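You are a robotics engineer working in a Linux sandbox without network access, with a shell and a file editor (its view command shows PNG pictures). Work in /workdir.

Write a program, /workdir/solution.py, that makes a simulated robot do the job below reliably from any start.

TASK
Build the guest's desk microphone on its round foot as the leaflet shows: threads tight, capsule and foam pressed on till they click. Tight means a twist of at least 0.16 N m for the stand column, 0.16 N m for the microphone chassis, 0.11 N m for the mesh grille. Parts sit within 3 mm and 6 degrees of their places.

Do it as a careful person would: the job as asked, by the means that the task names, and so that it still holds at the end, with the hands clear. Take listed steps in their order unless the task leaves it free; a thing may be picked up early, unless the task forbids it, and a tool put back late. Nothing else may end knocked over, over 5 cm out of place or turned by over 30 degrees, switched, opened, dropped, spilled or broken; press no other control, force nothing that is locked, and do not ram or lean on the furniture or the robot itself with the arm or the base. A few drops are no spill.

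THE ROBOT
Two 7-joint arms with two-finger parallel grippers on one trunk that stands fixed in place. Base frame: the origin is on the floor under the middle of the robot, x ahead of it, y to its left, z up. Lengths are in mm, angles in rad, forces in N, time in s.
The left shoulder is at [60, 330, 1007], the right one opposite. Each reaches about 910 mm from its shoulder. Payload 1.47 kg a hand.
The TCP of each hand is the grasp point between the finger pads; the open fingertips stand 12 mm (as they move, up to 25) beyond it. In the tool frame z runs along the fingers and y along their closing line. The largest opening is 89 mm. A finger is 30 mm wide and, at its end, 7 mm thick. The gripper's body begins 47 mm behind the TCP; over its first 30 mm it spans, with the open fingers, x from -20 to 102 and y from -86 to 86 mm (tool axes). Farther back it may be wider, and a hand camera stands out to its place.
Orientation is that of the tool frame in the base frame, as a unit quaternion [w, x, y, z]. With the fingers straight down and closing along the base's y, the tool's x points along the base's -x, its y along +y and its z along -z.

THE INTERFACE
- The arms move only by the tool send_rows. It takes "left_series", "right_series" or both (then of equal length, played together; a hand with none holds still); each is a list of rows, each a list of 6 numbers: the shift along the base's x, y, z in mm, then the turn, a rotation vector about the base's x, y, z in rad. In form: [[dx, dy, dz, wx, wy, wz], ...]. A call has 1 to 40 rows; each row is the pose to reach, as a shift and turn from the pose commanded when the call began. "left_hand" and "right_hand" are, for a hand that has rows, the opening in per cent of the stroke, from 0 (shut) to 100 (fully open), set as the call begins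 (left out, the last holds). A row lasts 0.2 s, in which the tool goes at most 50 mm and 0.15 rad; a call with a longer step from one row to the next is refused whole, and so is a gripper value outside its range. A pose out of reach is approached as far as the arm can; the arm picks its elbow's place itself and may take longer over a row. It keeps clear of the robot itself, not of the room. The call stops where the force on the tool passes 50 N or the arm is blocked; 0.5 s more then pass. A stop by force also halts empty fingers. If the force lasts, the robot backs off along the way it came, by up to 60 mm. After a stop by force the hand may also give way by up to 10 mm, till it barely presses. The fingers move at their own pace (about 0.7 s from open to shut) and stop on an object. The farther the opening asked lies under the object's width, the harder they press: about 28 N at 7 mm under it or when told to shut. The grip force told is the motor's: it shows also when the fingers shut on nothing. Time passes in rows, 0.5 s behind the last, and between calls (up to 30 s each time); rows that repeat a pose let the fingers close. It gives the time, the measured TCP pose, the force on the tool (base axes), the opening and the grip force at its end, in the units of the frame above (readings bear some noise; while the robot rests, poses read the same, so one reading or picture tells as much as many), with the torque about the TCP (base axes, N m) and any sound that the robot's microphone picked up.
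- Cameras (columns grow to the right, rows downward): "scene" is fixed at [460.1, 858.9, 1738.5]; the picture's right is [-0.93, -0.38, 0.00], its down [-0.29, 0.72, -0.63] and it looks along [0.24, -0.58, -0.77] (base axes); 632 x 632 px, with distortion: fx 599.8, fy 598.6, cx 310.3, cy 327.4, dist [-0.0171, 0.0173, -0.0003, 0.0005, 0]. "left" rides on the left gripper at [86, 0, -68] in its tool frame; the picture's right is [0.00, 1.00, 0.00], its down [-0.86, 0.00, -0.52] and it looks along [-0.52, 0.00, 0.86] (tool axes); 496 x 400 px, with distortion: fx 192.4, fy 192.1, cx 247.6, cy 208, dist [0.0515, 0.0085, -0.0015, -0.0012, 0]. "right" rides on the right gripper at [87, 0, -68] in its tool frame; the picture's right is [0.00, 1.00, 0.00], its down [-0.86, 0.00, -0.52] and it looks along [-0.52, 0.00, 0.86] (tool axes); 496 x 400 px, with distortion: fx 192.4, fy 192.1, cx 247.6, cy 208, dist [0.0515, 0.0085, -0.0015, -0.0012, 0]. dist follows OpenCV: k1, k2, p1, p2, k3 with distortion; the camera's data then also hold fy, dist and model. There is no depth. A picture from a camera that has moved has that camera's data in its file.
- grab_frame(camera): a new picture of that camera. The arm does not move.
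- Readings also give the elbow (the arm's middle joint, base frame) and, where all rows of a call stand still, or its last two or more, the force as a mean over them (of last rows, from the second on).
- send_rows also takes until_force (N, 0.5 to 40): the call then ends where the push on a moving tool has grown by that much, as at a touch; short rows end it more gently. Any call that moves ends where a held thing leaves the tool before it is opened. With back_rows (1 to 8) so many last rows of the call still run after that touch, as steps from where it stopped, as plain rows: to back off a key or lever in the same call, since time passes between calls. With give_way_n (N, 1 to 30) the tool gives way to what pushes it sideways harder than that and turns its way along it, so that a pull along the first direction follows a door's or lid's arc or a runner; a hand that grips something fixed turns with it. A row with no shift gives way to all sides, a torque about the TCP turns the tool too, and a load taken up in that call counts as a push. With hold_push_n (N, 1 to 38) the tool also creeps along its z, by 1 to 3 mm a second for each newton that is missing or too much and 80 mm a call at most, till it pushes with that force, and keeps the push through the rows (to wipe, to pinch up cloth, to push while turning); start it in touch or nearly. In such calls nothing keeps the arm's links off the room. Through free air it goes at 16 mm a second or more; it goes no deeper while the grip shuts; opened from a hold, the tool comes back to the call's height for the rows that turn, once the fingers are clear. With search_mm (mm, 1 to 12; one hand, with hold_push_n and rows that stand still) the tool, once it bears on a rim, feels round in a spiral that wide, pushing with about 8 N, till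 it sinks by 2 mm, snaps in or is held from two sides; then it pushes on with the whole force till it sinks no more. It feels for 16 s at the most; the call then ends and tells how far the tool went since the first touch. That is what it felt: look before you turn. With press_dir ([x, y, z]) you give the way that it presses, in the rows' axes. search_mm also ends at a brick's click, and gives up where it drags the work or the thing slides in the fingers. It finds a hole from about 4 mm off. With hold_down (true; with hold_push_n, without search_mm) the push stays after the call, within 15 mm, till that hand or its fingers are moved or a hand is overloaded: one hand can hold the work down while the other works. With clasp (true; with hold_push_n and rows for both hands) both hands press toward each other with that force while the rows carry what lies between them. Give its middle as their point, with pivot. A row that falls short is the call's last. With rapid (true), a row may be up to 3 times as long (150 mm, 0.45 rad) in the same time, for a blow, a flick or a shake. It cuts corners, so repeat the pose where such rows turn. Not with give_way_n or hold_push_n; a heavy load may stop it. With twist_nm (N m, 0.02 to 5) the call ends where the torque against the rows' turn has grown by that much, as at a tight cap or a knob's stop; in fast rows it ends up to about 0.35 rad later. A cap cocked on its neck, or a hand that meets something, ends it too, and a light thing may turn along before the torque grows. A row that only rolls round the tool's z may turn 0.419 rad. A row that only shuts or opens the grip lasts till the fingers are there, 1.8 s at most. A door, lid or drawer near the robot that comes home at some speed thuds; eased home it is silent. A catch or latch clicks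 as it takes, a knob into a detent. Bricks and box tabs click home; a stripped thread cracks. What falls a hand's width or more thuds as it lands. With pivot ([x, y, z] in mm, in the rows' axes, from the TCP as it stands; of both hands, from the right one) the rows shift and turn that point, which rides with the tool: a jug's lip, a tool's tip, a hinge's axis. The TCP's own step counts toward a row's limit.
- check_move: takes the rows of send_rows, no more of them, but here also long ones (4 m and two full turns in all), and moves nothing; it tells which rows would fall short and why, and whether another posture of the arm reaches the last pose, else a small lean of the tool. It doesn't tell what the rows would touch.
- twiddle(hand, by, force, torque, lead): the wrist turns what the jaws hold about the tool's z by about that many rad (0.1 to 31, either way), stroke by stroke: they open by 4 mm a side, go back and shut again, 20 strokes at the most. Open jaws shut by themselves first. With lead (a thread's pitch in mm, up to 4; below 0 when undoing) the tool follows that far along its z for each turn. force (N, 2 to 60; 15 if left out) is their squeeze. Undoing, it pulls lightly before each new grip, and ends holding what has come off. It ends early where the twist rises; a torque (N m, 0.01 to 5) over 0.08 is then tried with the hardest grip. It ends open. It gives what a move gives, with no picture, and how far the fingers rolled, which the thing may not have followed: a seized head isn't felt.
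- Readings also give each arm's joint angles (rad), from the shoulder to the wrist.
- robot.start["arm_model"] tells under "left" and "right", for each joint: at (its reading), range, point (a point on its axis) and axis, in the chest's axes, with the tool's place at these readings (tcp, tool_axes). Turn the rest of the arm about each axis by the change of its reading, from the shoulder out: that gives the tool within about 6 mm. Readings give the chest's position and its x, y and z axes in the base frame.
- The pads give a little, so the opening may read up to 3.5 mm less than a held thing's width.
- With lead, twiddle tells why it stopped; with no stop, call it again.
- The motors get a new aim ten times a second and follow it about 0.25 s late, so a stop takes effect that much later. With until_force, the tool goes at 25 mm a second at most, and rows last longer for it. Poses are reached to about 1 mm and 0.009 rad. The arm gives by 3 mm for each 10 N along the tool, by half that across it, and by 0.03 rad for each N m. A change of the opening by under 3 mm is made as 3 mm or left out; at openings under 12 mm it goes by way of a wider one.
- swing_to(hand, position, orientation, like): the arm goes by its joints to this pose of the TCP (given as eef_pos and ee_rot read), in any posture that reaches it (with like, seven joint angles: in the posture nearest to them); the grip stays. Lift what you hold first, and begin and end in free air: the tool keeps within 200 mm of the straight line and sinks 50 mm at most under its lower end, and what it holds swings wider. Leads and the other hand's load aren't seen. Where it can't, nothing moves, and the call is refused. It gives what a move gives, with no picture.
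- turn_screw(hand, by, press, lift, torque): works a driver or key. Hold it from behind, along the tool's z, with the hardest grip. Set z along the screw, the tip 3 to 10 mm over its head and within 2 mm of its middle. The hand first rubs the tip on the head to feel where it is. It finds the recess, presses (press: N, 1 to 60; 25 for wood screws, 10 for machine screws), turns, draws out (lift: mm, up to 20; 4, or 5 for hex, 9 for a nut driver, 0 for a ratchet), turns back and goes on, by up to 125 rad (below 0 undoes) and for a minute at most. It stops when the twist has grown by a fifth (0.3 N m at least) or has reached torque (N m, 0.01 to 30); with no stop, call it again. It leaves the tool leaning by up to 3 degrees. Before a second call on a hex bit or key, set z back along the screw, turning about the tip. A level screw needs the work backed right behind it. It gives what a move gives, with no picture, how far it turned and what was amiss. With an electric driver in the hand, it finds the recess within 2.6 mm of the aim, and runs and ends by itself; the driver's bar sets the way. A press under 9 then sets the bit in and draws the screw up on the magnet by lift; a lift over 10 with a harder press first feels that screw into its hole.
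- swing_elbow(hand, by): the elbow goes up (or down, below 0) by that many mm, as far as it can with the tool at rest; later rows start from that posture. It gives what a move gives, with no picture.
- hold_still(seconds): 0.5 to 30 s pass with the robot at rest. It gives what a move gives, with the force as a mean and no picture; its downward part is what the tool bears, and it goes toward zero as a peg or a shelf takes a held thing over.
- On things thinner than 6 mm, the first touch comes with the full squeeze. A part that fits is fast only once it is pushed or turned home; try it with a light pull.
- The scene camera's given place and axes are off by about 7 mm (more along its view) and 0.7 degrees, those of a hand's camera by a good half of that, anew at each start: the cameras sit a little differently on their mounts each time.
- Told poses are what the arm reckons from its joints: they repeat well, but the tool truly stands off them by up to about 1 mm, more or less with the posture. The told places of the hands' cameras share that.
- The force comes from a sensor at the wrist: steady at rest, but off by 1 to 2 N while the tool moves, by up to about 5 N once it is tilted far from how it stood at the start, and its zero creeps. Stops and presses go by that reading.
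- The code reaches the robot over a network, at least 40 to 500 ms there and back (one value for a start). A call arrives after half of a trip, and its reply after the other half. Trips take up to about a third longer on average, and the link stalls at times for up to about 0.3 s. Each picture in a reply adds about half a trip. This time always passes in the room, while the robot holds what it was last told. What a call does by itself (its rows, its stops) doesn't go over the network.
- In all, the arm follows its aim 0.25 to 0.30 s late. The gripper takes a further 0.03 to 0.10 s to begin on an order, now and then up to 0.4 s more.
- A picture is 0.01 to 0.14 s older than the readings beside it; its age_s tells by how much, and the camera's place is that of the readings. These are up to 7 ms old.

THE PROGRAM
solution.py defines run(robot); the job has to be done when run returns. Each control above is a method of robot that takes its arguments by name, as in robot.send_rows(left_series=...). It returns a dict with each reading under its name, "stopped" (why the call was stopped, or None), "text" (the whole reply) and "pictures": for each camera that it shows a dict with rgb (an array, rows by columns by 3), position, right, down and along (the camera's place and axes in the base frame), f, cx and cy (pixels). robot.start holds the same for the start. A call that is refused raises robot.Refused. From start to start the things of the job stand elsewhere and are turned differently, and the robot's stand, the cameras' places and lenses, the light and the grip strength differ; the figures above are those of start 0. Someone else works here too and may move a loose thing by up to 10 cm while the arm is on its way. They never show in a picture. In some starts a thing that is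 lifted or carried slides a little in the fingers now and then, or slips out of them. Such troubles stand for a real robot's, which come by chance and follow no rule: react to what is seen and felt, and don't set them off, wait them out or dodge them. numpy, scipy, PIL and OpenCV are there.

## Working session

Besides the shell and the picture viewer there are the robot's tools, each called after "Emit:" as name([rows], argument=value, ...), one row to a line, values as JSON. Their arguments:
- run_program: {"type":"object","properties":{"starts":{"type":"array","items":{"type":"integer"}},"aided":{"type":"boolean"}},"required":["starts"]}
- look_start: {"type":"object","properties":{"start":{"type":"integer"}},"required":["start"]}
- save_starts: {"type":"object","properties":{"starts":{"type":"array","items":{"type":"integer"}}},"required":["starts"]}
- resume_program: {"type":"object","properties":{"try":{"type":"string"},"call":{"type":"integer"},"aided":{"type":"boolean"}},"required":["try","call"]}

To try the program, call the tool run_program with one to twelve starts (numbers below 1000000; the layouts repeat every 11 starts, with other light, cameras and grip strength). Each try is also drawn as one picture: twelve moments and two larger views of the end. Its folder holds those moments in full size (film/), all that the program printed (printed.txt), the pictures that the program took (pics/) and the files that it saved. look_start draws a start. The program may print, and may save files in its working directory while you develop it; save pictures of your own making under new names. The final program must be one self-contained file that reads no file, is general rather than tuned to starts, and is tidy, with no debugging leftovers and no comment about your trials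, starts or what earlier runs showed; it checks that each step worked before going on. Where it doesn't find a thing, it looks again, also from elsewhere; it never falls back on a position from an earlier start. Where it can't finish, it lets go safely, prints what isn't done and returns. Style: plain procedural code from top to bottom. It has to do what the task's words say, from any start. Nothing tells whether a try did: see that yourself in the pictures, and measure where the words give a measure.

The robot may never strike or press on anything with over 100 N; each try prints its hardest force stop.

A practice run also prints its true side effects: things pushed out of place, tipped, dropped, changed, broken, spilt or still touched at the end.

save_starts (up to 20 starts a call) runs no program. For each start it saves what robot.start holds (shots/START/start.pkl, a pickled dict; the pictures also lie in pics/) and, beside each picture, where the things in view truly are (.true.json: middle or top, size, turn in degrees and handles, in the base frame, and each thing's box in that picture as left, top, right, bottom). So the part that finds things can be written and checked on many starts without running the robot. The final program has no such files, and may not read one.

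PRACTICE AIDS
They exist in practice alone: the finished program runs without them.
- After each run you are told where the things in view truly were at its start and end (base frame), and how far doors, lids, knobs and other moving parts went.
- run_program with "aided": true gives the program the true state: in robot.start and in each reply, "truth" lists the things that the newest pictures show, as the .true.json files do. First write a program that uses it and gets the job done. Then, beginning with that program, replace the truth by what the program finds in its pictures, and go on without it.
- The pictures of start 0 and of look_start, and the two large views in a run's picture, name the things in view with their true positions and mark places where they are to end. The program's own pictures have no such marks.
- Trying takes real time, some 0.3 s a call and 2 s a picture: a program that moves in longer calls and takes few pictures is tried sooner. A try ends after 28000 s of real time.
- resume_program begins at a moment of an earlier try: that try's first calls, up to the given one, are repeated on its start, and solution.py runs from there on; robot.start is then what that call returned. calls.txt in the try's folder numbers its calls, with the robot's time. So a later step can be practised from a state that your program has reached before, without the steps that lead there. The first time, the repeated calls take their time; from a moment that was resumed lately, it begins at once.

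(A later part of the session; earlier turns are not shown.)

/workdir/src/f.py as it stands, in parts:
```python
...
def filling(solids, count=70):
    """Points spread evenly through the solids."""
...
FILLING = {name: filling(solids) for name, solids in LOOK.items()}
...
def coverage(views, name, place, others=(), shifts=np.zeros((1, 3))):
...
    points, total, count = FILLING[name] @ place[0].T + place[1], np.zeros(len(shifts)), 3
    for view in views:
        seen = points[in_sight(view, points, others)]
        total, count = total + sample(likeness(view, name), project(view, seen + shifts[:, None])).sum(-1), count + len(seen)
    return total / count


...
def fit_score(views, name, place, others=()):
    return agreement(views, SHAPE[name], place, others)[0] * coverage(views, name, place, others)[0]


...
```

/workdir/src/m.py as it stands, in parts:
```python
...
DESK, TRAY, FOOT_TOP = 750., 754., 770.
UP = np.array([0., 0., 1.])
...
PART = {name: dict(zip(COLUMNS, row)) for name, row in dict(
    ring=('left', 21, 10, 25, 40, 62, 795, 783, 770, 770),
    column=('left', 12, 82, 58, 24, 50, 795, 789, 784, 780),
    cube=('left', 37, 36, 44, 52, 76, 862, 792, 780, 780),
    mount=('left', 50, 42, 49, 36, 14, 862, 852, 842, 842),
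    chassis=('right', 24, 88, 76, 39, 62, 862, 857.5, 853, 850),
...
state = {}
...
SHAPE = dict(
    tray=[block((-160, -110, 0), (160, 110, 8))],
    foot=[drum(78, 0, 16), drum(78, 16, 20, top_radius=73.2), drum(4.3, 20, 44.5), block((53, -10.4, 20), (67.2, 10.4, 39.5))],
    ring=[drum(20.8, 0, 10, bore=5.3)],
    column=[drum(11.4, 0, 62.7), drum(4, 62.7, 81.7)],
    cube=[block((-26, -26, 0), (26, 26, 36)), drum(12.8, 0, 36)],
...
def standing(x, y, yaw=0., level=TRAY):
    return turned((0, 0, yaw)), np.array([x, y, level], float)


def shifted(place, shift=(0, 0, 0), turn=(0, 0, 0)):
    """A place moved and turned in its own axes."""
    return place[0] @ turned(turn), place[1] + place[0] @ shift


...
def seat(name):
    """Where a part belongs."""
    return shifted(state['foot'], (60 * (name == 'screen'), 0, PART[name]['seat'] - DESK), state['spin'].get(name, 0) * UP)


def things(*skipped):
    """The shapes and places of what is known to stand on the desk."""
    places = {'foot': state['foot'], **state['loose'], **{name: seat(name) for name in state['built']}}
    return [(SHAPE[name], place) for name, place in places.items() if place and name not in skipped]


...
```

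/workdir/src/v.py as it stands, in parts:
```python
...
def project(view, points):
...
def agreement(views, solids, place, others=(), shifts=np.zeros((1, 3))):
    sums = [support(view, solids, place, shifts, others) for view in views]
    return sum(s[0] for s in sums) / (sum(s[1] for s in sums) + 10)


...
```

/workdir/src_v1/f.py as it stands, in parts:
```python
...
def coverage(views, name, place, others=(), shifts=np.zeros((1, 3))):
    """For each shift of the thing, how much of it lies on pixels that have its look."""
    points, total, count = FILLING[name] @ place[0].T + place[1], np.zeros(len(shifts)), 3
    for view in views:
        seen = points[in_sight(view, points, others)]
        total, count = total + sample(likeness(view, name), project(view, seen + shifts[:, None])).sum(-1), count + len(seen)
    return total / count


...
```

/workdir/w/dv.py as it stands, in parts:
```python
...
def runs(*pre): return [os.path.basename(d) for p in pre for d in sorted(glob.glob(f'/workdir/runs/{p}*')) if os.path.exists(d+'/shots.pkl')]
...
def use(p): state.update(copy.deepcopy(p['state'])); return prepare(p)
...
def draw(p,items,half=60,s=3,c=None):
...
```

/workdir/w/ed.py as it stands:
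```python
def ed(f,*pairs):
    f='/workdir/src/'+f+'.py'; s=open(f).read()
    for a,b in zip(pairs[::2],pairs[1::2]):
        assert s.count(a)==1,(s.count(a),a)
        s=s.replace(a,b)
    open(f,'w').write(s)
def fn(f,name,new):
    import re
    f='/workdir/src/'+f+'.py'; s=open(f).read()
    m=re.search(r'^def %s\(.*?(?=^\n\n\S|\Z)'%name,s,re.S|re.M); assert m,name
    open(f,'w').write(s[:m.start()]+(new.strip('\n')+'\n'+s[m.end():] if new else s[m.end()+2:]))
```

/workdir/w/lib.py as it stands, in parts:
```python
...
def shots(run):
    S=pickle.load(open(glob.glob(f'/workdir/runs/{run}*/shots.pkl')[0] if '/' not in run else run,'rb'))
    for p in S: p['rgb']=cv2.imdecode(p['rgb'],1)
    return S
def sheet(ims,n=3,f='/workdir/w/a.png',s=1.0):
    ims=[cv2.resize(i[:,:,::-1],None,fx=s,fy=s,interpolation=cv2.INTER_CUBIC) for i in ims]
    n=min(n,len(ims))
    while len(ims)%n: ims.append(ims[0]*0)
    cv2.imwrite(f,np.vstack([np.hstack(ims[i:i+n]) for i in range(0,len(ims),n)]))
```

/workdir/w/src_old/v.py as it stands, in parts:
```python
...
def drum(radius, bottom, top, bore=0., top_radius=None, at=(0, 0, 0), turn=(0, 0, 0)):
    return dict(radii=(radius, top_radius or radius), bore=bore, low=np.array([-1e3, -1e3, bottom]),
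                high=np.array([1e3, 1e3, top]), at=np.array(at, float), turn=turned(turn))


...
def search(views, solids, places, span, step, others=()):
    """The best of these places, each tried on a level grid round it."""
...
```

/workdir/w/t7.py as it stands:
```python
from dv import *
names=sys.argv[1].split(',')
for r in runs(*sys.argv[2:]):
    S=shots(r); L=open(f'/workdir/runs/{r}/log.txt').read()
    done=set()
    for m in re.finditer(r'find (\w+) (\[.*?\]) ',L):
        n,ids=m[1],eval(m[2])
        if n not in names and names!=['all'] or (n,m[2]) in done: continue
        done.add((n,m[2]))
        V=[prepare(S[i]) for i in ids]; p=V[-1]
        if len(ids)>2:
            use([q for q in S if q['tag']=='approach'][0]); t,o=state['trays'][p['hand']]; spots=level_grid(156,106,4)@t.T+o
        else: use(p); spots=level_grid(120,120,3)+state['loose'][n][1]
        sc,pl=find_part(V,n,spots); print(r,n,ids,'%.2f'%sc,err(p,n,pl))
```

View /workdir/w/a.png

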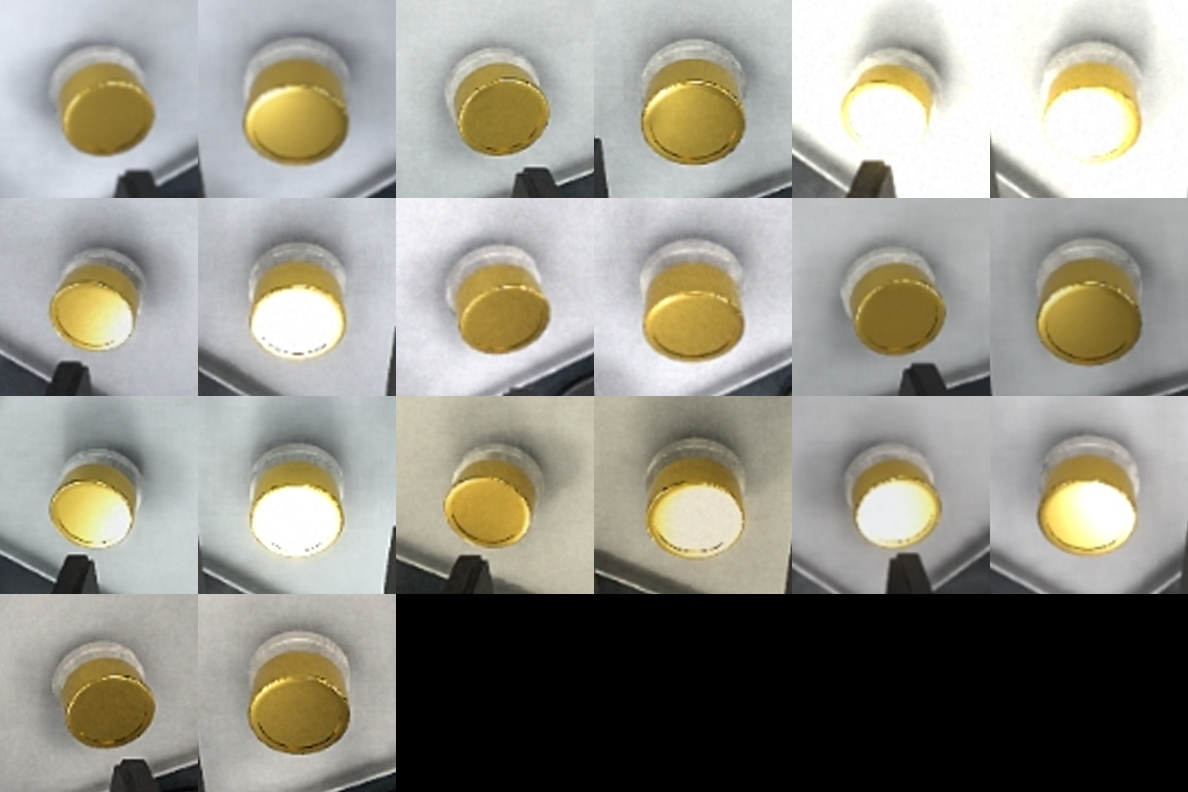

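```bash
cd /workdir/w; grep -n "layer = max" ../src/v.py; python3 - <<'EOF'
from ed import *
ed('f','''    """For each shift of the thing, how much of it lies on pixels that have its look."""
''','''    """For each shift of the thing, how much of it lies on pixels that have its look. The capsule's top may glare."""
    others = list(others) + [([drum(15.8, 28, 29)], place)] * (name == 'capsule')
''')
EOF
python3 t7.py capsule 019_start3 > o.txt & python3 t7.py capsule 019_start4 017; wait; cat o.txt
```

```text
185:    layer = max(layers, key=lambda shifts: sum(agreement([view], solids, place, others, shifts).max() for view in views[::2]))
019_start40 capsule [4, 5, 6, 7] 0.34 [2.23 0.27 0.09 0.  ]
019_start40 capsule [49] 0.46 [ 1.62 -0.63 -0.05  0.  ]
019_start40 capsule [49, 50] 0.52 [ 1.22 -0.63  0.09  0.  ]
019_start41 capsule [4, 5, 6, 7] 0.38 [0.5  1.   0.02 0.  ]
019_start41 capsule [49] 0.42 [-0.29  1.55 -0.03  0.  ]
019_start41 capsule [49, 50] 0.43 [-0.54  1.35  0.03  0.  ]
019_start41 capsule [51] 0.41 [-0.47  1.39 -0.05  0.  ]
019_start41 capsule [51, 52] 0.42 [-0.58  1.35  0.    0.  ]
019_start41 capsule [53] 0.40 [-0.45  1.82 -0.05  0.  ]
019_start41 capsule [53, 54] 0.41 [-0.63  1.47  0.06  0.  ]
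019_start41 capsule [55] 0.40 [-0.38  1.49 -0.06  0.  ]
019_start41 capsule [55, 56] 0.41 [-0.6   1.37  0.05  0.  ]
019_start41 capsule [57, 58, 59, 60] 0.39 [0.54 1.54 0.05 0.  ]
019_start41 capsule [61] 0.39 [-0.23  1.05 -0.05  0.  ]
019_start41 capsule [61, 62] 0.40 [-0.44  1.12 -0.    0.  ]
019_start41 capsule [63] 0.38 [-0.42  1.39 -0.06  0.  ]
019_start41 capsule [63, 64] 0.41 [-0.63  0.96  0.04  0.  ]
019_start41 capsule [65] 0.40 [-0.26  1.24 -0.04  0.  ]
019_start41 capsule [65, 66] 0.40 [-0.6   0.92  0.08  0.  ]
019_start41 capsule [67] 0.39 [-0.57  1.57 -0.07  0.  ]
019_start41 capsule [67, 68] 0.40 [-0.8   1.12  0.08  0.  ]
019_start41 capsule [69, 70, 71, 72] 0.38 [0.78 1.65 0.04 0.  ]
019_start41 capsule [73] 0.38 [-0.63  1.38 -0.04  0.  ]
019_start41 capsule [73, 74] 0.40 [-0.68  1.13 -0.01  0.  ]
019_start41 capsule [75] 0.41 [-0.54  1.48 -0.07  0.  ]
019_start41 capsule [75, 76] 0.42 [-0.54  1.16 -0.05  0.  ]
019_start41 capsule [77] 0.39 [-0.23  1.16 -0.06  0.  ]
019_start41 capsule [77, 78] 0.39 [-0.45  1.02  0.04  0.  ]
019_start41 capsule [79] 0.39 [-0.43  1.58 -0.07  0.  ]
019_start41 capsule [79, 80] 0.39 [-0.57  1.05  0.02  0.  ]
019_start41 capsule [81, 82, 83, 84] 0.36 [0.87 1.69 0.03 0.  ]
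019_start41 capsule [85] 0.39 [-0.51  1.5  -0.05  0.  ]
019_start41 capsule [85, 86] 0.41 [-0.45  1.35 -0.1   0.  ]
019_start41 capsule [87] 0.38 [-0.46  1.11 -0.05  0.  ]
019_start41 capsule [87, 88] 0.41 [-0.69  1.    0.06  0.  ]
019_start41 capsule [89] 0.39 [-0.71  1.29 -0.06  0.  ]
019_start41 capsule [89, 90] 0.40 [-0.9   0.96  0.03  0.  ]
019_start41 capsule [91] 0.40 [-0.44  1.58 -0.05  0.  ]
019_start41 capsule [91, 92] 0.39 [-0.75  1.1   0.13  0.  ]
019_start41 capsule [93, 94, 95, 96] 0.37 [1.05 1.9  0.   0.  ]
019_start41 capsule [97] 0.37 [-0.57  1.34 -0.06  0.  ]
019_start41 capsule [97, 98] 0.39 [-0.66  1.02  0.04  0.  ]
019_start41 capsule [99] 0.38 [-0.42  1.34 -0.06  0.  ]
019_start41 capsule [99, 100] 0.40 [-0.55  1.1  -0.01  0.  ]
019_start41 capsule [101] 0.39 [-0.5   1.29 -0.05  0.  ]
019_start41 capsule [101, 102] 0.40 [-0.63  0.93  0.    0.  ]
019_start41 capsule [103] 0.36 [-0.51  1.37 -0.06  0.  ]
019_start41 capsule [103, 104] 0.40 [-0.72  0.97  0.01  0.  ]
019_start41 capsule [105, 106, 107, 108] 0.41 [0.61 1.59 0.03 0.  ]
019_start42 capsule [4, 5, 6, 7] 0.36 [0.73 0.27 0.01 0.  ]
019_start42 capsule [47] 0.45 [-0.21 -0.1  -0.07  0.  ]
019_start42 capsule [47, 48] 0.47 [-0.41 -0.16  0.09  0.  ]
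019_start42 capsule [49] 0.43 [-0.23 -0.03 -0.03  0.  ]
019_start42 capsule [49, 50] 0.46 [-0.39 -0.2   0.09  0.  ]
019_start42 capsule [51] 0.45 [ 0.22  0.27 -0.06  0.  ]
019_start42 capsule [51, 52] 0.44 [-0.13 -0.05  0.24  0.  ]
019_start42 capsule [53] 0.45 [-0.24  0.01 -0.11  0.  ]
019_start42 capsule [53, 54] 0.48 [-0.33 -0.01 -0.01  0.  ]
019_start42 capsule [55, 56, 57, 58] 0.38 [1.11 0.49 0.1  0.  ]
019_start42 capsule [59] 0.43 [-0.43  0.35 -0.08  0.  ]
019_start42 capsule [59, 60] 0.47 [-0.55  0.16  0.03  0.  ]
019_start42 capsule [61] 0.45 [-0.85  0.33 -0.1   0.  ]
019_start42 capsule [61, 62] 0.49 [-0.86  0.2  -0.07  0.  ]
019_start42 capsule [63] 0.45 [-0.67  0.62 -0.1   0.  ]
019_start42 capsule [63, 64] 0.47 [-0.7   0.38 -0.09  0.  ]
019_start42 capsule [65] 0.46 [-0.56  0.41 -0.08  0.  ]
019_start42 capsule [65, 66] 0.47 [-0.77 -0.    0.08  0.  ]
019_start42 capsule [67, 68, 69, 70] 0.39 [0.65 0.44 0.06 0.  ]
019_start42 capsule [71] 0.42 [-0.81  0.28 -0.11  0.  ]
019_start42 capsule [71, 72] 0.46 [-0.85  0.12 -0.11  0.  ]
019_start42 capsule [73] 0.44 [-0.57  0.31 -0.12  0.  ]
019_start42 capsule [73, 74] 0.47 [-0.73  0.07 -0.    0.  ]
019_start42 capsule [75] 0.43 [-0.79  0.34 -0.08  0.  ]
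019_start42 capsule [75, 76] 0.46 [-0.84  0.17 -0.    0.  ]
019_start42 capsule [77] 0.44 [-0.66  0.11 -0.08  0.  ]
019_start42 capsule [77, 78] 0.46 [-0.77  0.11 -0.04  0.  ]
019_start42 capsule [79, 80, 81, 82] 0.38 [0.7  0.38 0.01 0.  ]
019_start42 capsule [83] 0.43 [-0.4   0.14 -0.08  0.  ]
019_start42 capsule [83, 84] 0.46 [-0.6  -0.09  0.01  0.  ]
019_start42 capsule [85] 0.45 [-0.67  0.37 -0.08  0.  ]
019_start42 capsule [85, 86] 0.47 [-0.72  0.48 -0.05  0.  ]
019_start42 capsule [87] 0.42 [-0.44  0.13 -0.08  0.  ]
019_start42 capsule [87, 88] 0.47 [-0.53  0.1  -0.07  0.  ]
019_start42 capsule [89] 0.44 [-0.5   0.19 -0.07  0.  ]
019_start42 capsule [89, 90] 0.46 [-0.58  0.07  0.01  0.  ]
019_start42 capsule [91, 92, 93, 94] 0.36 [0.65 0.44 0.08 0.  ]
019_start42 capsule [95] 0.43 [-0.73  0.21 -0.1   0.  ]
019_start42 capsule [95, 96] 0.48 [-0.8   0.15 -0.07  0.  ]
019_start42 capsule [97] 0.43 [-0.58 -0.05 -0.05  0.  ]
019_start42 capsule [97, 98] 0.46 [-0.6  -0.09 -0.06  0.  ]
019_start42 capsule [99] 0.42 [-0.46 -0.08 -0.07  0.  ]
019_start42 capsule [99, 100] 0.45 [-0.59 -0.1   0.03  0.  ]
019_start42 capsule [101] 0.47 [-0.53  0.45 -0.1   0.  ]
019_start42 capsule [101, 102] 0.47 [-0.64  0.08 -0.03  0.  ]
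019_start42 capsule [103, 104, 105, 106] 0.37 [0.5  0.36 0.05 0.  ]
019_start43 capsule [4, 5, 6, 7] 0.37 [ 0.94  0.11 -0.02  0.  ]
019_start43 capsule [38, 39, 40, 41] 0.35 [ 1.26  0.16 -0.05  0.  ]
019_start43 capsule [54] 0.38 [-0.1   0.15 -0.12  0.  ]
019_start43 capsule [54, 55] 0.46 [-0.1  -0.4   0.08  0.  ]
019_start44 capsule [4, 5, 6, 7] 0.35 [1.85 1.22 0.07 0.  ]
019_start44 capsule [49] 0.47 [0.86 0.65 0.06 0.  ]
019_start44 capsule [49, 50] 0.54 [ 0.02  0.75 -0.12  0.  ]
017_start24 capsule [4, 5, 6, 7] 0.34 [0.16 0.56 0.01 0.  ]
017_start24 capsule [54] 0.47 [ 1.86 -0.35  0.05  0.  ]
017_start24 capsule [54, 55] 0.55 [ 1.72 -0.31  0.18  0.  ]
017_start27 capsule [4, 5, 6, 7] 0.32 [ 2.89 -0.02 -0.03  0.  ]
017_start27 capsule [49] 0.49 [-0.13 -0.1  -0.16  0.  ]
017_start27 capsule [49, 50] 0.54 [-0.31 -0.11 -0.17  0.  ]
017_start33 capsule [4, 5, 6, 7] 0.33 [2.45 0.17 0.12 0.  ]
017_start33 capsule [50] 0.37 [ 0.36  1.77 -0.05  0.  ]
017_start33 capsule [50, 51] 0.42 [0.55 1.2  0.37 0.  ]
019_start34 capsule [4, 5, 6, 7] 0.32 [ 4.38  2.19 -0.03  0.  ]
019_start34 capsule [41, 42, 43, 44] 0.28 [ 3.09  1.71 -0.02  0.  ]
019_start34 capsule [55] 0.50 [ 0.53 -0.1  -0.09  0.  ]
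019_start34 capsule [55, 56] 0.56 [ 0.24 -0.15  0.04  0.  ]
019_start35 capsule [4, 5, 6, 7] 0.35 [1.84 0.11 0.05 0.  ]
019_start35 capsule [49] 0.49 [ 0.88 -0.53 -0.05  0.  ]
019_start35 capsule [49, 50] 0.55 [ 0.65 -0.52  0.02  0.  ]
019_start36 capsule [4, 5, 6, 7] 0.29 [ 1.12 -0.44  0.04  0.  ]
019_start36 capsule [47] 0.28 [-0.72 -0.12  0.06  0.  ]
019_start36 capsule [47, 48] 0.37 [-0.97 -0.43  0.31  0.  ]
019_start37 capsule [4, 5, 6, 7] 0.37 [2.16 0.64 0.07 0.  ]
019_start37 capsule [47] 0.40 [-0.56  0.74 -0.07  0.  ]
019_start37 capsule [47, 48] 0.45 [-0.65  0.6  -0.03  0.  ]
019_start37 capsule [49] 0.46 [-0.45  0.92 -0.06  0.  ]
019_start37 capsule [49, 50] 0.47 [-0.57  0.7  -0.02  0.  ]
019_start37 capsule [51] 0.45 [-0.51  1.07 -0.08  0.  ]
019_start37 capsule [51, 52] 0.46 [-0.67  0.58 -0.03  0.  ]
019_start37 capsule [53] 0.44 [-0.64  0.86 -0.06  0.  ]
019_start37 capsule [53, 54] 0.44 [-0.73  0.62 -0.02  0.  ]
019_start37 capsule [55, 56, 57, 58] 0.37 [1.72 0.61 0.02 0.  ]
019_start37 capsule [59] 0.49 [-0.72 -0.23 -0.04  0.  ]
019_start37 capsule [59, 60] 0.52 [-0.75 -0.29  0.12  0.  ]
019_start37 capsule [61] 0.49 [-0.69 -0.57 -0.1   0.  ]
019_start37 capsule [61, 62] 0.48 [-0.82 -0.49  0.1   0.  ]
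019_start37 capsule [63] 0.47 [-0.56 -0.7  -0.1   0.  ]
019_start37 capsule [63, 64] 0.48 [-0.74 -0.43  0.18  0.  ]
019_start37 capsule [65] 0.50 [-0.65 -0.66 -0.05  0.  ]
019_start37 capsule [65, 66] 0.49 [-0.74 -0.5   0.14  0.  ]
019_start37 capsule [67, 68, 69, 70] 0.38 [2.14 0.72 0.06 0.  ]
019_start37 capsule [71] 0.38 [-0.61  0.66 -0.03  0.  ]
019_start37 capsule [71, 72] 0.41 [-0.76  0.35  0.07  0.  ]
019_start37 capsule [73] 0.39 [-0.4   0.93 -0.05  0.  ]
019_start37 capsule [73, 74] 0.39 [-0.86  0.49  0.12  0.  ]
019_start37 capsule [75] 0.40 [-0.35  0.86 -0.07  0.  ]
019_start37 capsule [75, 76] 0.40 [-0.42  0.71 -0.04  0.  ]
019_start37 capsule [77] 0.41 [-0.39  0.81 -0.08  0.  ]
019_start37 capsule [77, 78] 0.42 [-0.54  0.67 -0.02  0.  ]
019_start37 capsule [79, 80, 81, 82] 0.38 [1.87 0.77 0.03 0.  ]
019_start37 capsule [83] 0.39 [-0.57  0.97 -0.02  0.  ]
019_start37 capsule [83, 84] 0.42 [-0.93  0.54  0.15  0.  ]
019_start37 capsule [85] 0.40 [-0.28  0.71 -0.06  0.  ]
019_start37 capsule [85, 86] 0.41 [-0.82  0.56  0.13  0.  ]
019_start37 capsule [87] 0.39 [-0.1   0.84 -0.08  0.  ]
019_start37 capsule [87, 88] 0.39 [-0.66  0.37  0.09  0.  ]
019_start37 capsule [89] 0.40 [-0.35  0.79 -0.07  0.  ]
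019_start37 capsule [89, 90] 0.43 [-0.69  0.31  0.12  0.  ]
019_start37 capsule [91, 92, 93, 94] 0.37 [1.93 0.34 0.07 0.  ]
019_start37 capsule [95] 0.52 [-0.36 -0.52 -0.05  0.  ]
019_start37 capsule [95, 96] 0.50 [-0.63 -0.35  0.2   0.  ]
019_start37 capsule [97] 0.50 [-0.55 -0.73 -0.08  0.  ]
019_start37 capsule [97, 98] 0.50 [-0.63 -0.57  0.15  0.  ]
019_start37 capsule [99] 0.44 [-0.52 -0.57 -0.06  0.  ]
019_start37 capsule [99, 100] 0.48 [-0.65 -0.42  0.16  0.  ]
019_start37 capsule [101] 0.49 [-0.66 -0.65 -0.05  0.  ]
019_start37 capsule [101, 102] 0.49 [-0.68 -0.51  0.14  0.  ]
019_start37 capsule [103, 104, 105, 106] 0.39 [1.87 0.56 0.05 0.  ]
019_start38 capsule [4, 5, 6, 7] 0.34 [ 1.23 -0.78 -0.    0.  ]
019_start38 capsule [48] 0.52 [ 0.77 -0.44 -0.    0.  ]
019_start38 capsule [48, 49] 0.59 [ 0.27 -0.53  0.3   0.  ]
019_start39 capsule [4, 5, 6, 7] 0.37 [3.66 0.13 0.01 0.  ]
019_start39 capsule [43, 44, 45, 46] 0.38 [4.87 0.29 0.05 0.  ]
019_start39 capsule [55, 56, 57, 58] 0.37 [ 5.13  0.86 -0.    0.  ]
019_start39 capsule [67, 68, 69, 70] 0.34 [ 4.41  0.47 -0.    0.  ]
019_start39 capsule [79, 80, 81, 82] 0.37 [ 4.35  0.68 -0.02  0.  ]
019_start39 capsule [91, 92, 93, 94] 0.35 [ 3.92 -0.46  0.08  0.  ]
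```

```bash
cd /workdir; python3 - <<'EOF'
import re,glob,collections
D=collections.defaultdict(list)
for d in sorted(glob.glob('runs/019*')+glob.glob('runs/017*')):
    for l in open(d+'/log.txt'):
        m=re.search(r'seated \d+ \[(.*?)\] <(\w+) (\S+) (\S+) z(\d+) y(\S+) t(\d+)',l)
        if m:
            a=[float(x) for x in m[1].split()]
            D[m[2]].append('%.1f/%d/%d'%(a[0],a[1],a[2]) if m[2] in('cube','mount','chassis','board','screen') else '%.1f/%d'%(a[0],a[2]))
for k,v in D.items(): print(k,*v)
EOF
cat > w/t9.py <<'EOF'
from dv import *
ims=[]
for r in sys.argv[1:]:
    S=shots(r)
    for p in [p for p in S if p['tag']=='seen_in_seat']:
        v=use(p); n=state['doing']; c=project(v,seat(n)[1]+PART[n]['height']/2*UP*(n!='screen'))
        ims.append(draw(v,[(n,seat(n))],100,1.3,c))
sheet(ims,4)
EOF
cd w; python3 t9.py 019_start38
```

```text
ring -0.6/55 -0.2/59 -0.3/59 -0.2/63 0.1/59 -0.2/59 -0.1/59 -0.1/59 0.1/61 -0.3/60 -0.3/60 0.2/57 -0.3/59 0.6/58
column -0.4/37 -0.3/35 -0.6/29 -0.1/30 0.6/36 -0.1/35 0.1/32 -0.4/37 -0.7/35 -0.2/36 -0.3/36 0.6/34 0.4/38 0.2/38
cube -1.6/0/58 -1.0/0/57 -1.5/0/56 -0.6/0/59 -0.6/0/59 -0.9/0/58 -1.0/0/52 -1.0/0/60 -0.8/0/57 -0.6/0/51 0.0/-1/60 -0.9/0/57 -0.7/1/55 -0.1/0/58
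mount -1.1/2/43 -0.9/3/44 -0.5/3/47 -0.5/4/45 -0.4/3/43 -0.9/4/45 -1.1/4/43 -0.9/4/46 -0.7/2/45 -0.7/3/42 -0.6/2/49 -1.0/4/44 -1.2/5/43 -0.1/4/45
chassis 0.8/-1/39 0.1/-8/30 0.9/-5/35 1.0/0/43 0.2/0/42 -0.1/0/39 0.4/1/37 0.5/0/38 0.9/0/40 0.8/0/38 0.9/0/42 0.3/0/34 0.7/0/38
board 6.0/2/26 1.5/-22/23 5.3/-4/25 3.3/1/27 0.9/0/18 5.7/1/23 5.4/3/22 2.1/0/25 -1.1/-9/20 -1.1/3/26 0.0/1/27 -1.6/-17/22 4.0/4/16
sleeve 1.4/49 0.2/49 0.4/45 0.3/50 -0.1/49 0.2/52 0.4/54 -0.0/52 0.7/44 1.2/50 1.3/53 0.1/57 0.7/55
capsule 1.2/62 0.4/61 0.7/52 1.0/60 0.3/64 0.5/31 0.5/63 0.7/63 0.2/43 0.7/61
grille -0.1/42 -0.2/33 -0.6/37 0.3/40 -1.0/41 -1.0/31 -0.3/42 -0.2/37 -1.3/33 -0.7/40
foam 1.2/51 -0.5/50 1.5/44 0.7/47 0.3/55 0.6/49 0.1/46 1.0/47 0.7/47 1.0/46
screen 2.6/5/15 2.4/-17/50 3.4/22/15 2.4/11/21 4.0/-5/16 3.2/5/17 4.8/-2/21 2.4/19/18
```

View /workdir/w/a.png

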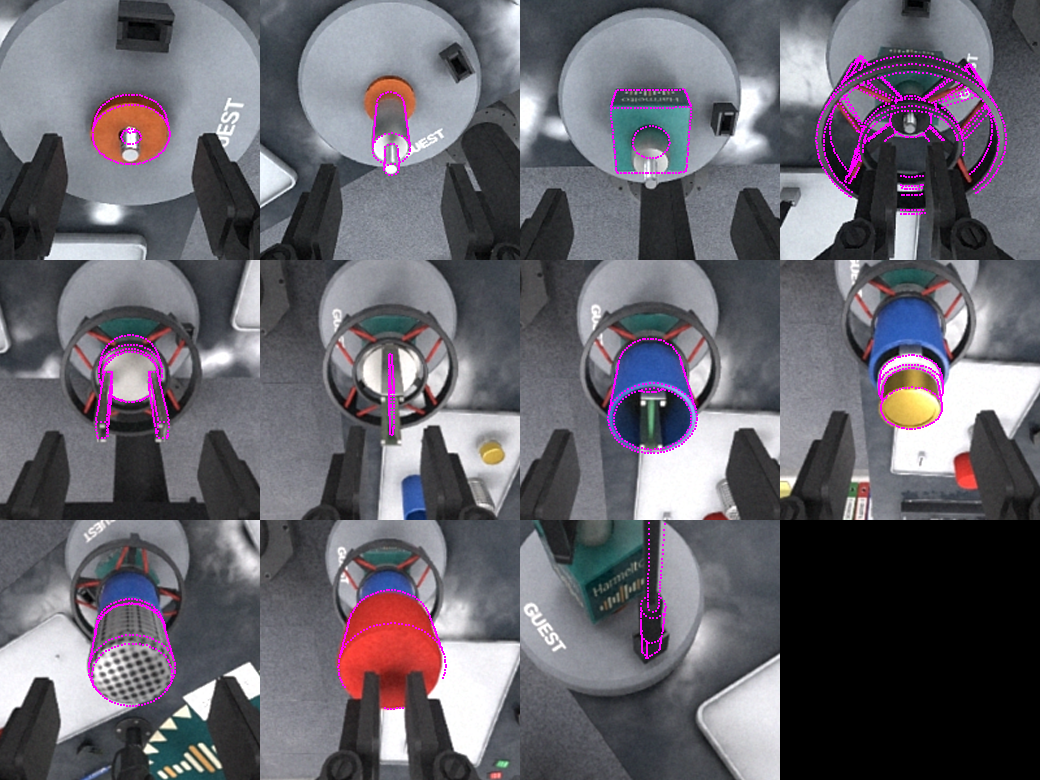

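```bash
cd /workdir; sed -n '/^def screen_exp/,/^def /p' w/x3.py | head -60; grep -n "^def " w/x3.py; grep NOTE runs/020_start37/log.txt | tail -22 | cut -c12-170
```

```text
1:def bear(hand, zero, push):
7:def screw_down(hand, name):
30:def build():
NOTE 0 0 12.5 [-0.7 -0.4 -0.1] <screen -1 -60 z770 y-90 t1> <screen 0 -60 z770 y-90 t0> <screen 0 -60 z770 y-90 t0>
NOTE 0 0 17 [ 0.4 -0.4  1.2] <screen 0 -60 z771 y-90 t0> <screen 0 -60 z770 y-90 t0> <screen 0 -60 z770 y-90 t0>
NOTE 0 -3 12.5 [0.5 0.5 1.1] <screen 0 -60 z770 y-90 t0> <screen 0 -60 z770 y-90 t0> <screen 0 -57 z770 y-90 t2>
NOTE 0 1 12.5 [-1.6  0.2 -1.8] <screen 0 -59 z770 y-90 t0> <screen 0 -58 z770 y-90 t1> <screen 0 -58 z770 y-90 t1>
NOTE 1.5 0 12.5 [ 1.1  1.8 -0.2] <screen 1 -59 z772 y-90 t0> <screen 0 -58 z770 y-90 t1> <screen 0 -57 z770 y-90 t2>
NOTE -1.5 0 12.5 [-0.7 -0.8 -1.2] <screen -1 -60 z770 y-90 t0> <screen 0 -61 z770 y-90 t0> <screen 0 -58 z770 y-90 t1>
NOTE 0 0 12.5 [0.3 0.9 0.3] <screen 0 -60 z771 y-90 t0> <screen 0 -60 z770 y-90 t0> <screen 0 -64 z770 y-90 t2>
NOTE 0 0 17 [-0.8  0.2  0.6] <screen 0 -59 z770 y-90 t0> <screen 0 -62 z770 y-90 t1> <screen 0 -64 z770 y-90 t2>
NOTE <screen 0 -64 z770 y-90 t2>
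```

```bash
cd /workdir; sed -n '30,100p' w/x3.py | grep -n -A28 "screen" | sed -n '1,45p' | cut -c1-220; cat > w/t9.py <<'EOF'
from dv import *
ims=[]
for r in ('020_start37','020_start40'):
    S=shots(r)
    print([(i,p['tag'][:9],p['hand'][0]) for i,p in enumerate(S) if i>22])
    for p in S[-3:]:
        v=use(p); ims.append(p['rgb'])
sheet(ims,3,s=.8)
EOF
cd w; python3 t9.py
```

```text
23:        hand, other = 'left', 'right'; state['doing'] = 'screen'
24:        travel(other, np.r_[seat('screen')[1] + turned(1.4 * UP) @ [-125, 0, 90], 1.4, .7], 60); look_at_work([picture(other)])
25-        globals()['SCREEN_PITCH'] = .65
26:        pick_up_screen(hand)
27:        goal, turn = placing_pose(hand, PART['screen']['mouth'] + 17), state['foot'][0]
28-        move(hand, [moved(goal, turn @ shift) for shift in ((-115, -88, 0), (-20, -88, 0), (12, -60, 0), (6, 0, 0))], step=15)
29-        picture(other); picture(hand)
30:        move(hand, placing_pose(hand, PART['screen']['mouth'] + 10), step=5)
31:        lower(hand, 'screen'); state['held'] = None; up = pose(hand); o = []
32-        for k, (dy, dz, first) in enumerate([(0, 0, 12.5), (0, 0, 17), (0, -3, 12.5), (0, 1, 12.5), (1.5, 0, 12.5), (-1.5, 0, 12.5), (0, 0, 12.5), (0, 0, 17)]):
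33-            if k: grip(hand, 0); move(hand, moved(up, [0, dy, 2])); move(hand, moved(up, [0, dy, dz]))
34:            a = _t('screen'); send(hand, [np.zeros(6)] * 8, first); b = _t('screen'); send(hand, [np.zeros(6)] * 30, 30); _log('NOTE', dy, dz, first, tcp(hand) - up[:3], a, b, _t('screen'))
35-        nudge(hand, -60 * axes(hand)[:, 2]); picture(hand); picture(other)
36:        nudge(hand, [-60, 0, -30]); picture(hand); state['robot'].hold_still(hand='left', seconds=20) if 0 else [send(hand, [np.zeros(6)] * 40) for _ in range(4)]; _log('NOTE', _t('screen'))
37-    if lay == 4:
38-        rng = np.random.default_rng(int(TR['ring']['centre'][1]))
39-        for name in list(PART)[:-1]:
40-            h = PART[name]['hand']; state['doing'] = name
41-            if name == 'chassis': overview('left', 0); withdraw('left')
42-            try:
43-                pick_up(h, name); a = pose(h); b = placing_pose(h, max(PART[name]['mouth'], 884 * (h == 'right')) + 16); u = rng.uniform(.15, .7)
44-                move(h, a + (b - a) * u, step=25); state['held'] = None; z = _t(name)
45-                move(h, a + (b - a) * (u + .25), PART[name]['clear'], step=20); picture(h); send(h, [np.zeros(6)] * 15)
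46-                _log('NOTE', 'drop', z, _t(name)); c = np.array(TR[name]['centre'])
47-                if c[2] > 740 and c[0] < 780:
48-                    for d in [-60, -40, 200], [-20, 30, 130]: move(h, np.r_[c + d, 0, .25], 80); picture(h)
49-                    nudge(h, 70 * UP)
50-            except Trouble as e: _log('NOTE', name, e); state['held'] = None; nudge(h, 60 * UP)
51-        overview('right', 0)
[(23, 'build', 'l'), (24, 'build', 'l'), (25, 'build', 'r'), (26, 'build', 'l')]
[(23, 'build', 'l'), (24, 'build', 'l'), (25, 'build', 'r'), (26, 'build', 'l')]
```

View /workdir/w/a.png

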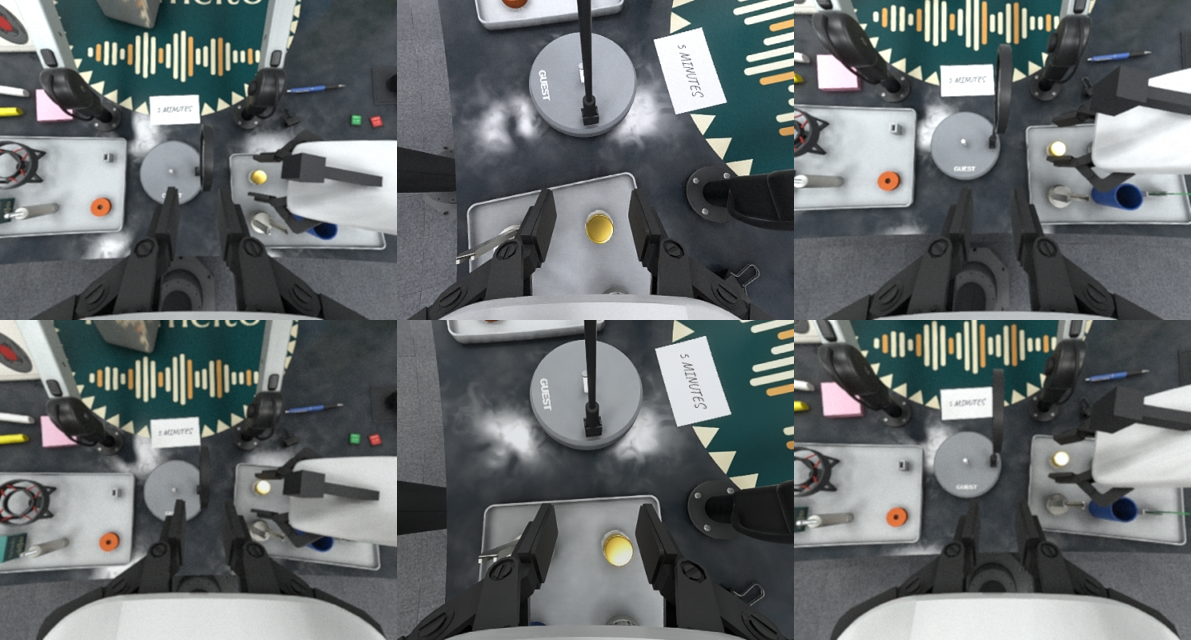

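```bash
cd /workdir; cat > w/t9.py <<'EOF'
from dv import *
ims=[]
for r in ('020_start37','020_start40'):
    S=shots(r)
    for p in S[24],S[26]:
        v=use(p); A=np.arange(-.06,.061,.005)
        P=[shifted(seat('screen'),turn=(0,a,0)) for a in A]
        sc=np.array([agreement([v],SHAPE['screen'][2:],q)[0] for q in P])
        t=p['truth']; print(r,A[sc.argmax()]*114,np.array(t['screen']['centre'])-t['foot']['centre'],(sc*100).astype(int))
        ims.append(draw(v,[('screen',P[sc.argmax()])],70,2.2))
sheet(ims,4)
EOF
cd w; python3 t9.py;  grep NOTE ../runs/020_start40/log.txt | tail -9 | cut -c12-170
```

```text
020_start37 4.559999999999994 [  0. -64. 112.] [-1 -5 -7 -9 -7 -4  6 17 22  9  8  7  7 -9 -8  2  7 11 19 27 33 18 13 15 13]
020_start37 3.989999999999994 [  0. -64. 112.] [-6 -1  0  0  8 14 17 10 17 -1  4  7  5  0  6 18 25 23 31 43 42 23  9 14 14]
020_start40 2.849999999999996 [ -2. -62. 112.] [ -7  -1   2   4   8  14  20  23  26  21  -4 -14 -16   0  15  27  30  31  27  18  13   6   3   5   4]
020_start40 2.279999999999996 [ -2. -62. 112.] [ -1   2   5  12  16  22  28  28  22   6 -12 -12 -12 -10  16  37  45  36  23  20  15  10   6  10  13]
NOTE 0 0 12.5 [-0.1  0.  -0.1] <screen -1 -60 z770 y-91 t0> <screen -1 -61 z770 y-91 t1> <screen -1 -65 z770 y-91 t3>
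NOTE 0 0 17 [ 0.6 -0.2  0.5] <screen 0 -61 z771 y-91 t0> <screen -1 -63 z770 y-91 t1> <screen -1 -63 z770 y-91 t1>
NOTE 0 -3 12.5 [0.1 0.1 0.2] <screen -1 -60 z770 y-91 t0> <screen -1 -60 z770 y-91 t0> <screen -1 -60 z770 y-91 t0>
NOTE 0 1 12.5 [ 0.   0.7 -1. ] <screen -1 -61 z770 y-91 t0> <screen -1 -60 z770 y-91 t0> <screen -1 -60 z770 y-91 t0>
NOTE 1.5 0 12.5 [-0.2  1.3  0.7] <screen -2 -60 z772 y-91 t0> <screen -1 -60 z770 y-91 t0> <screen -1 -60 z770 y-91 t0>
NOTE -1.5 0 12.5 [ 0.5 -2.3 -0.3] <screen -1 -61 z770 y-91 t1> <screen -2 -61 z770 y-91 t0> <screen -2 -62 z770 y-91 t1>
NOTE 0 0 12.5 [0.  0.  0.2] <screen -2 -61 z770 y-91 t0> <screen -2 -60 z770 y-91 t0> <screen -2 -60 z770 y-91 t0>
NOTE 0 0 17 [ 0.1 -0.3  0.1] <screen -1 -61 z770 y-91 t0> <screen -2 -62 z770 y-91 t1> <screen -2 -62 z770 y-91 t1>
NOTE <screen -2 -62 z770 y-91 t1>
```

View /workdir/w/a.png

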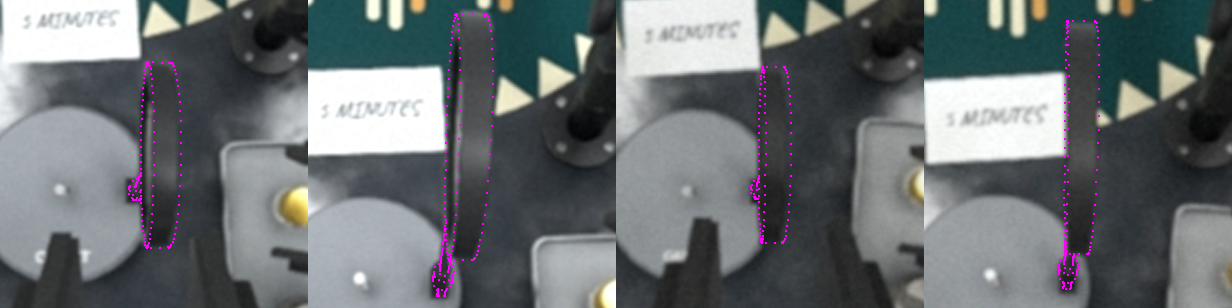

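```bash
cd /workdir; grep -E "left the tool" runs/0{17,19,20,21,22,23}*/log.txt | sed -E 's/runs\///; s/\/log.txt//; s/F \[.*q \[[^]]*\]//' | cut -c1-170; grep -E "TROUBLE.*slipped" runs/0{17,19}*/log.txt | cut -c6-150; grep -il "left the tool" runs/01[56]*/printed.txt; grep -h -B1 -i "left the tool" runs/01[56]*/printed.txt | cut -c1-200
```

```text
017_start27: 559   803    . _run_code/push_foot_back/nudge r 3 [600.   53.8 787.6] F [-0.2 -0.2  0.9] 0.0 w 60.0 q7 -2.6 <screen 0 -65 z770 y-90 t3> ['stopped in row 3 (r
017_start33: 641  1109    . _run_code/push_foot_back/nudge r 3 [546.7   3.1 787.7] F [ 1.1 -0.9  0.1] 0.08 w 59.8 q7 -2.5 <screen -2 -64 z770 y-92 t2> ['stopped in row 3 
019_start34: 237   385    . fit_part/pick_up/nudge r 5 [ 593.  -310.4  866.8]  <board 11 -366 z754 y-91 t4>  ['stopped in row 5 (right hand): the held thing left the tool
019_start34: 389   603    . fit_part/pick_up/nudge r 5 [ 694.4 -312.2  829. ]  <foam 112 -366 z754 y-90 t0>  ['stopped in row 4 (right hand): the held thing left the tool
019_start36: 418   687    . push_foot_back/nudge r 3 [549.4   0.3 785.2]  <screen 5 -60 z768 y-90 t3>  ['stopped in row 3 (right hand): the held thing left the tool; the 
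019_start40: 436   719    . push_foot_back/nudge r 3 [505.1  44.7 785.8]  <screen 1 -60 z768 y-93 t3>  ['stopped in row 3 (right hand): the held thing left the tool; the 
019_start43: 177   292    . fit_part/pick_up/nudge r 5 [ 618.  -195.2  878. ]  <chassis 7 -199 z754 y-88 t0>  ['stopped in row 5 (right hand): the held thing left the too
019_start44: 374   609    . pick_up/take_hold/grip r 1 [ 680.  -384.   795.6]  <foam 58 -381 z754 y-94 t0>  ['stopped in row 1 (right hand): the held thing left the tool;
019_start44: 484   765    . push_foot_back/nudge r 3 [545.2  -1.3 786.4]  <screen 0 -63 z770 y-90 t2>  ['stopped in row 3 (right hand): the held thing left the tool; the 
020_start44: 168   316    . pick_up/nudge r 5 [ 587.8 -275.5  863.1]  <sleeve -34 -269 z754 y-100 t0>  ['stopped in row 5 (right hand): the held thing left the tool; the 
022_start36: 197   342    . fit_part/pick_up/nudge r 5 [ 555.6 -198.3  878.3]  <chassis -62 -197 z754 y-85 t0>  ['stopped in row 5 (right hand): the held thing left the t
019_start34/log.txt: 237   386 TROUBLE board it slipped out of the fingers <board 11 -366 z754 y-91 t4>
019_start34/log.txt: 389   604 TROUBLE foam it slipped out of the fingers <foam 112 -366 z754 y-90 t0>
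019_start43/log.txt: 177   294 TROUBLE chassis it slipped out of the fingers <chassis 7 -199 z754 y-88 t0>
runs/016_start23/printed.txt
runs/016_start25/printed.txt
runs/016_start26/printed.txt
chassis [-0.  0.] ([0.1, -0.4, 32.2], -90, 0, 38.9) = = ([0.1, 0.1, 34.9], -90, 0, 38.9)
   ! lift ['stopped in row 4 (right hand): the held thing left the tool; the commanded pose is now the'] [591.1, -311.8, 877.8] [-0.428, 0.337, 0.504, 1.923, -0.201, 0.929, 1.761]
--
chassis [0.1 0. ] ([-0.3, -0.2, 32.6], -90, 0, 38.6) = = =
   ! travel ['stopped in row 4 (right hand): the held thing left the tool; the commanded pose is now the'] [610.7, -106.0, 928.9] [-0.161, 0.548, 0.707, 1.545, -0.374, 1.183, 2.079]
--
board [1.6 0. ] ([0.3, 0.2, 36.8], -180, 1, 2.4) = ([0.1, -0.3, 39.3], 180, 0, 2.4) ([0.1, -0.2, 38.9], -180, 0, 2.4)
   ! lift ['stopped in row 5 (right hand): the held thing left the tool; the commanded pose is now the'] [606.9, -354.6, 875.9] [-0.89, 0.576, 0.997, 1.827, -0.559, 1.049, -1.272]
```

```bash
cd /workdir; for d in runs/019* runs/017*; do grep -E "^ *[0-9]+ +[0-9]+ (plug|hold screen)|lowered.*screen" $d/log.txt | cut -c12-130; done; cat > w/t9.py <<'EOF'
from dv import *
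import collections
SHAPE['socket']=SHAPE['foot'][3:]; FILLING['socket']=filling(SHAPE['socket'])
D=collections.defaultdict(list)
for r in runs(*sys.argv[1:]):
    S=shots(r)
    for p in [p for p in S if p['tag'] in ('seen_in_seat','look_at_plug')]:
        v=use(p); n=state['doing']; o=things('foot')+[(SHAPE[n],seat(n))]*(n!='screen')
        t=np.radians(p['truth']['foot']['yaw']); A=np.arange(-.7,.71,.05)
        sc=np.array([fit_score([v],'socket',standing(*state['foot'][1][:2],t+a,DESK),o) for a in A])
        D[n].append('%d/%d'%(100*sc[abs(A)<.06].max(),100*sc[abs(A)>.11].max()))
for k,v in D.items(): print(k,*v)
EOF
cd w; python3 t9.py 019
```

```text
hold screen 9.2 [-0.   0.5] [-82.5   0.  201.6] [1.  1.  0.1 0.2]
plug [-81.1  -1.  200. ] [ 0.2 -6.5 41.2] [-0.3 -0.1] [1.2 0.6 2.2 0.6]
plug [-80.9  -0.  198.9] [-1.   0.1 33.5] [0.6 0.1] [1.6 0.3 3.5 0.5]
lowered [ 0.3 -1.3  3.2] <screen -4 -60 z770 y-95 t1> True
hold screen 9.3 [0.1 0.4] [-82.9  -0.  202. ] [ 2.5 -0.7  0.1 -0.1]
hold screen 8.7 [0.1 0.5] [-81.9   0.  201.6] [ 2.3  0.1 -0.4 -0.3]
hold screen 8.8 [-0.1  0.5] [-82.9   0.  201.8] [0.3 0.9 0.1 0.4]
plug [-81.9   0.7 199.2] [ 0.  -7.  41.7] [-0.1  0.2] [ 0.  -0.1  3.7 -0.3]
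plug [-81.5   0.8 199.3] [ 0.1 -1.  31.6] [-0.1  0.6] [-0.1  0.1  2.6 -0.1]
lowered [ 0.1 -0.5  3.2] <screen -1 -60 z770 y-90 t0> True
hold screen 9.2 [0.  0.5] [-83.2   0.  202.4] [ 0.  -0.7 -0.2 -0.3]
plug [-87.3   0.2 204.2] [ 0.2 -7.6 35.8] [0.6 0.5] [-0.7  0.3  2.8 -0.7]
plug [-86.6   0.3 204.8] [-0.4  0.9 32. ] [-0.1 -0.1] [-0.6 -0.4  3.  -1.1]
lowered [-0.1 -0.3  2.9] <screen 0 -59 z770 y-90 t1> True
hold screen 8.7 [-0.   0.4] [-83.   0. 202.] [ 0.4  0.  -0.   0.3]
plug [-84.5   0.5 202.4] [-3.6 -7.1 37.7] [1.  0.2] [ 1.9 -0.   2.7 -1. ]
plug [-83.3   0.9 202.7] [ 0.6 -0.8 32.1] [-0.3  0.3] [ 1.8 -0.5  3.1  0.2]
lowered [ 0.4 -0.7  3.3] <screen -5 -59 z770 y-94 t0> True
hold screen 9.2 [0.1 0.5] [-83.2   0.  201.3] [ 0.3  1.4 -1.1  0.4]
plug [-88.1   1.4 202. ] [-3.2 -8.2 36. ] [1.  0.3] [ 0.5 -0.3  2.   0.4]
plug [-87.9   1.8 202.7] [ 0.  -0.6 31.6] [-0.2  0.4] [-0.5 -0.4  1.6  0.4]
lowered [ 0.3 -0.8  1.9] <screen -1 -59 z770 y-90 t0> True
hold screen 9.2 [0.1 0.5] [-83.1   0.  202.1] [ 2.2 -0.5 -0.9  0. ]
plug [-83.1  -2.7 197.8] [-3.6 -3.9 43. ] [0.5 0.2] [ 0.   1.   3.  -1.3]
plug [-83.3  -3.2 197.9] [-1.   0.9 31.5] [-0.5 -0.3] [-0.9  0.2  3.5 -0.5]
lowered [-0.3 -1.   3.3] <screen 0 -60 z770 y-90 t1> True
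hold screen 9.2 [0.  0.6] [-114.6    0.   182. ] [ 0.8  0.4 -0.2 -0.5]
plug [-136.4   20.   177.2] [ 49.7 128.1  29.2] [5.5 5.8] [ -7.3  -9.  -10.9   0.5]
plug [-157.7   40.   172.2] [23.4 93.7 19.7] [10.3 11.1] [-17.  -18.7 -22.4   0.8]
plug [-166.5   24.9  173.4] [ 7.5 60.  23.2] [4.5 5.7] [-16.6 -11.6 -30.7  -1.3]
hold screen 9.1 [0.  0.7] [-114.7    0.   181.9] [ 0.6 -0.2  0.2  0.3]
plug [-116.    -0.3  180.1] [-2.7 -6.9 38.7] [ 0.5 -0.1] [-0.2 -0.8  3.7  0.4]
plug [-115.7   -0.2  180.9] [ 0.5  0.2 31.3] [-0.3 -0.1] [ 0.6 -0.7  2.3 -0.2]
lowered [ 0.4 -0.7  2.8] <screen -1 -60 z770 y-91 t0> True
hold screen 8.8 [0.  0.7] [-115.1    0.   182.1] [-0.1  1.2 -0.3  0.4]
plug [-112.1   -2.5  190.4] [ 5.7 -3.6 33.4] [-3.2 -1.1] [-0.   0.2 -4.8  1.2]
plug [-112.4    1.   178.7] [-6.6 -2.6 41.5] [ 1.3 -0.6] [-4.2 -1.6  4.4  2.4]
plug [-112.    -2.4  187. ] [ 5.   3.  25.4] [-1.7 -1.6] [-2.6 -1.  -2.7  1.7]
lowered [ 3.3  0.5 -2.2] <screen 1 -61 z768 y-95 t3> True
ring 53/2 48/1 48/0 40/0 53/3 49/0 43/1 46/0 47/1 42/1 55/1
column 44/10 48/14 47/16 41/8 48/14 40/7 42/13 42/6 41/16 48/14 48/15
cube 42/9 35/6 35/6 30/7 39/5 41/7 34/6 38/9 32/6 30/10 34/10
mount 10/4 43/1 29/3 20/0 43/0 44/0 44/3 9/3 10/6 44/1 37/1
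chassis 6/4 33/17 27/9 20/7 28/6 19/1 29/3 30/3 25/2 21/2
board 43/2 0/6 44/1 31/11 0/2 40/1 42/4 36/2 43/2 0/4
sleeve 25/8 0/4 35/13 30/6 0/1 21/8 34/13 37/11 35/12 0/7
capsule 21/11 16/4 35/12 0/3 12/8 34/12 9/8
grille 13/2 17/7 17/5 11/7 12/5 10/6 15/5
foam 27/10 15/7 0/2 0/1 13/9 0/1 0/2
screen 43/6 37/6 39/5 40/3 33/5 37/4 39/5 43/7 41/5 38/3 32/3 32/8 35/4 43/7 35/5 34/9 33/8 31/8 40/4 34/3 31/5 35/6 38/3 37/4 38/5 35/5 45/5 42/3 41/2 43/6 36/5
```

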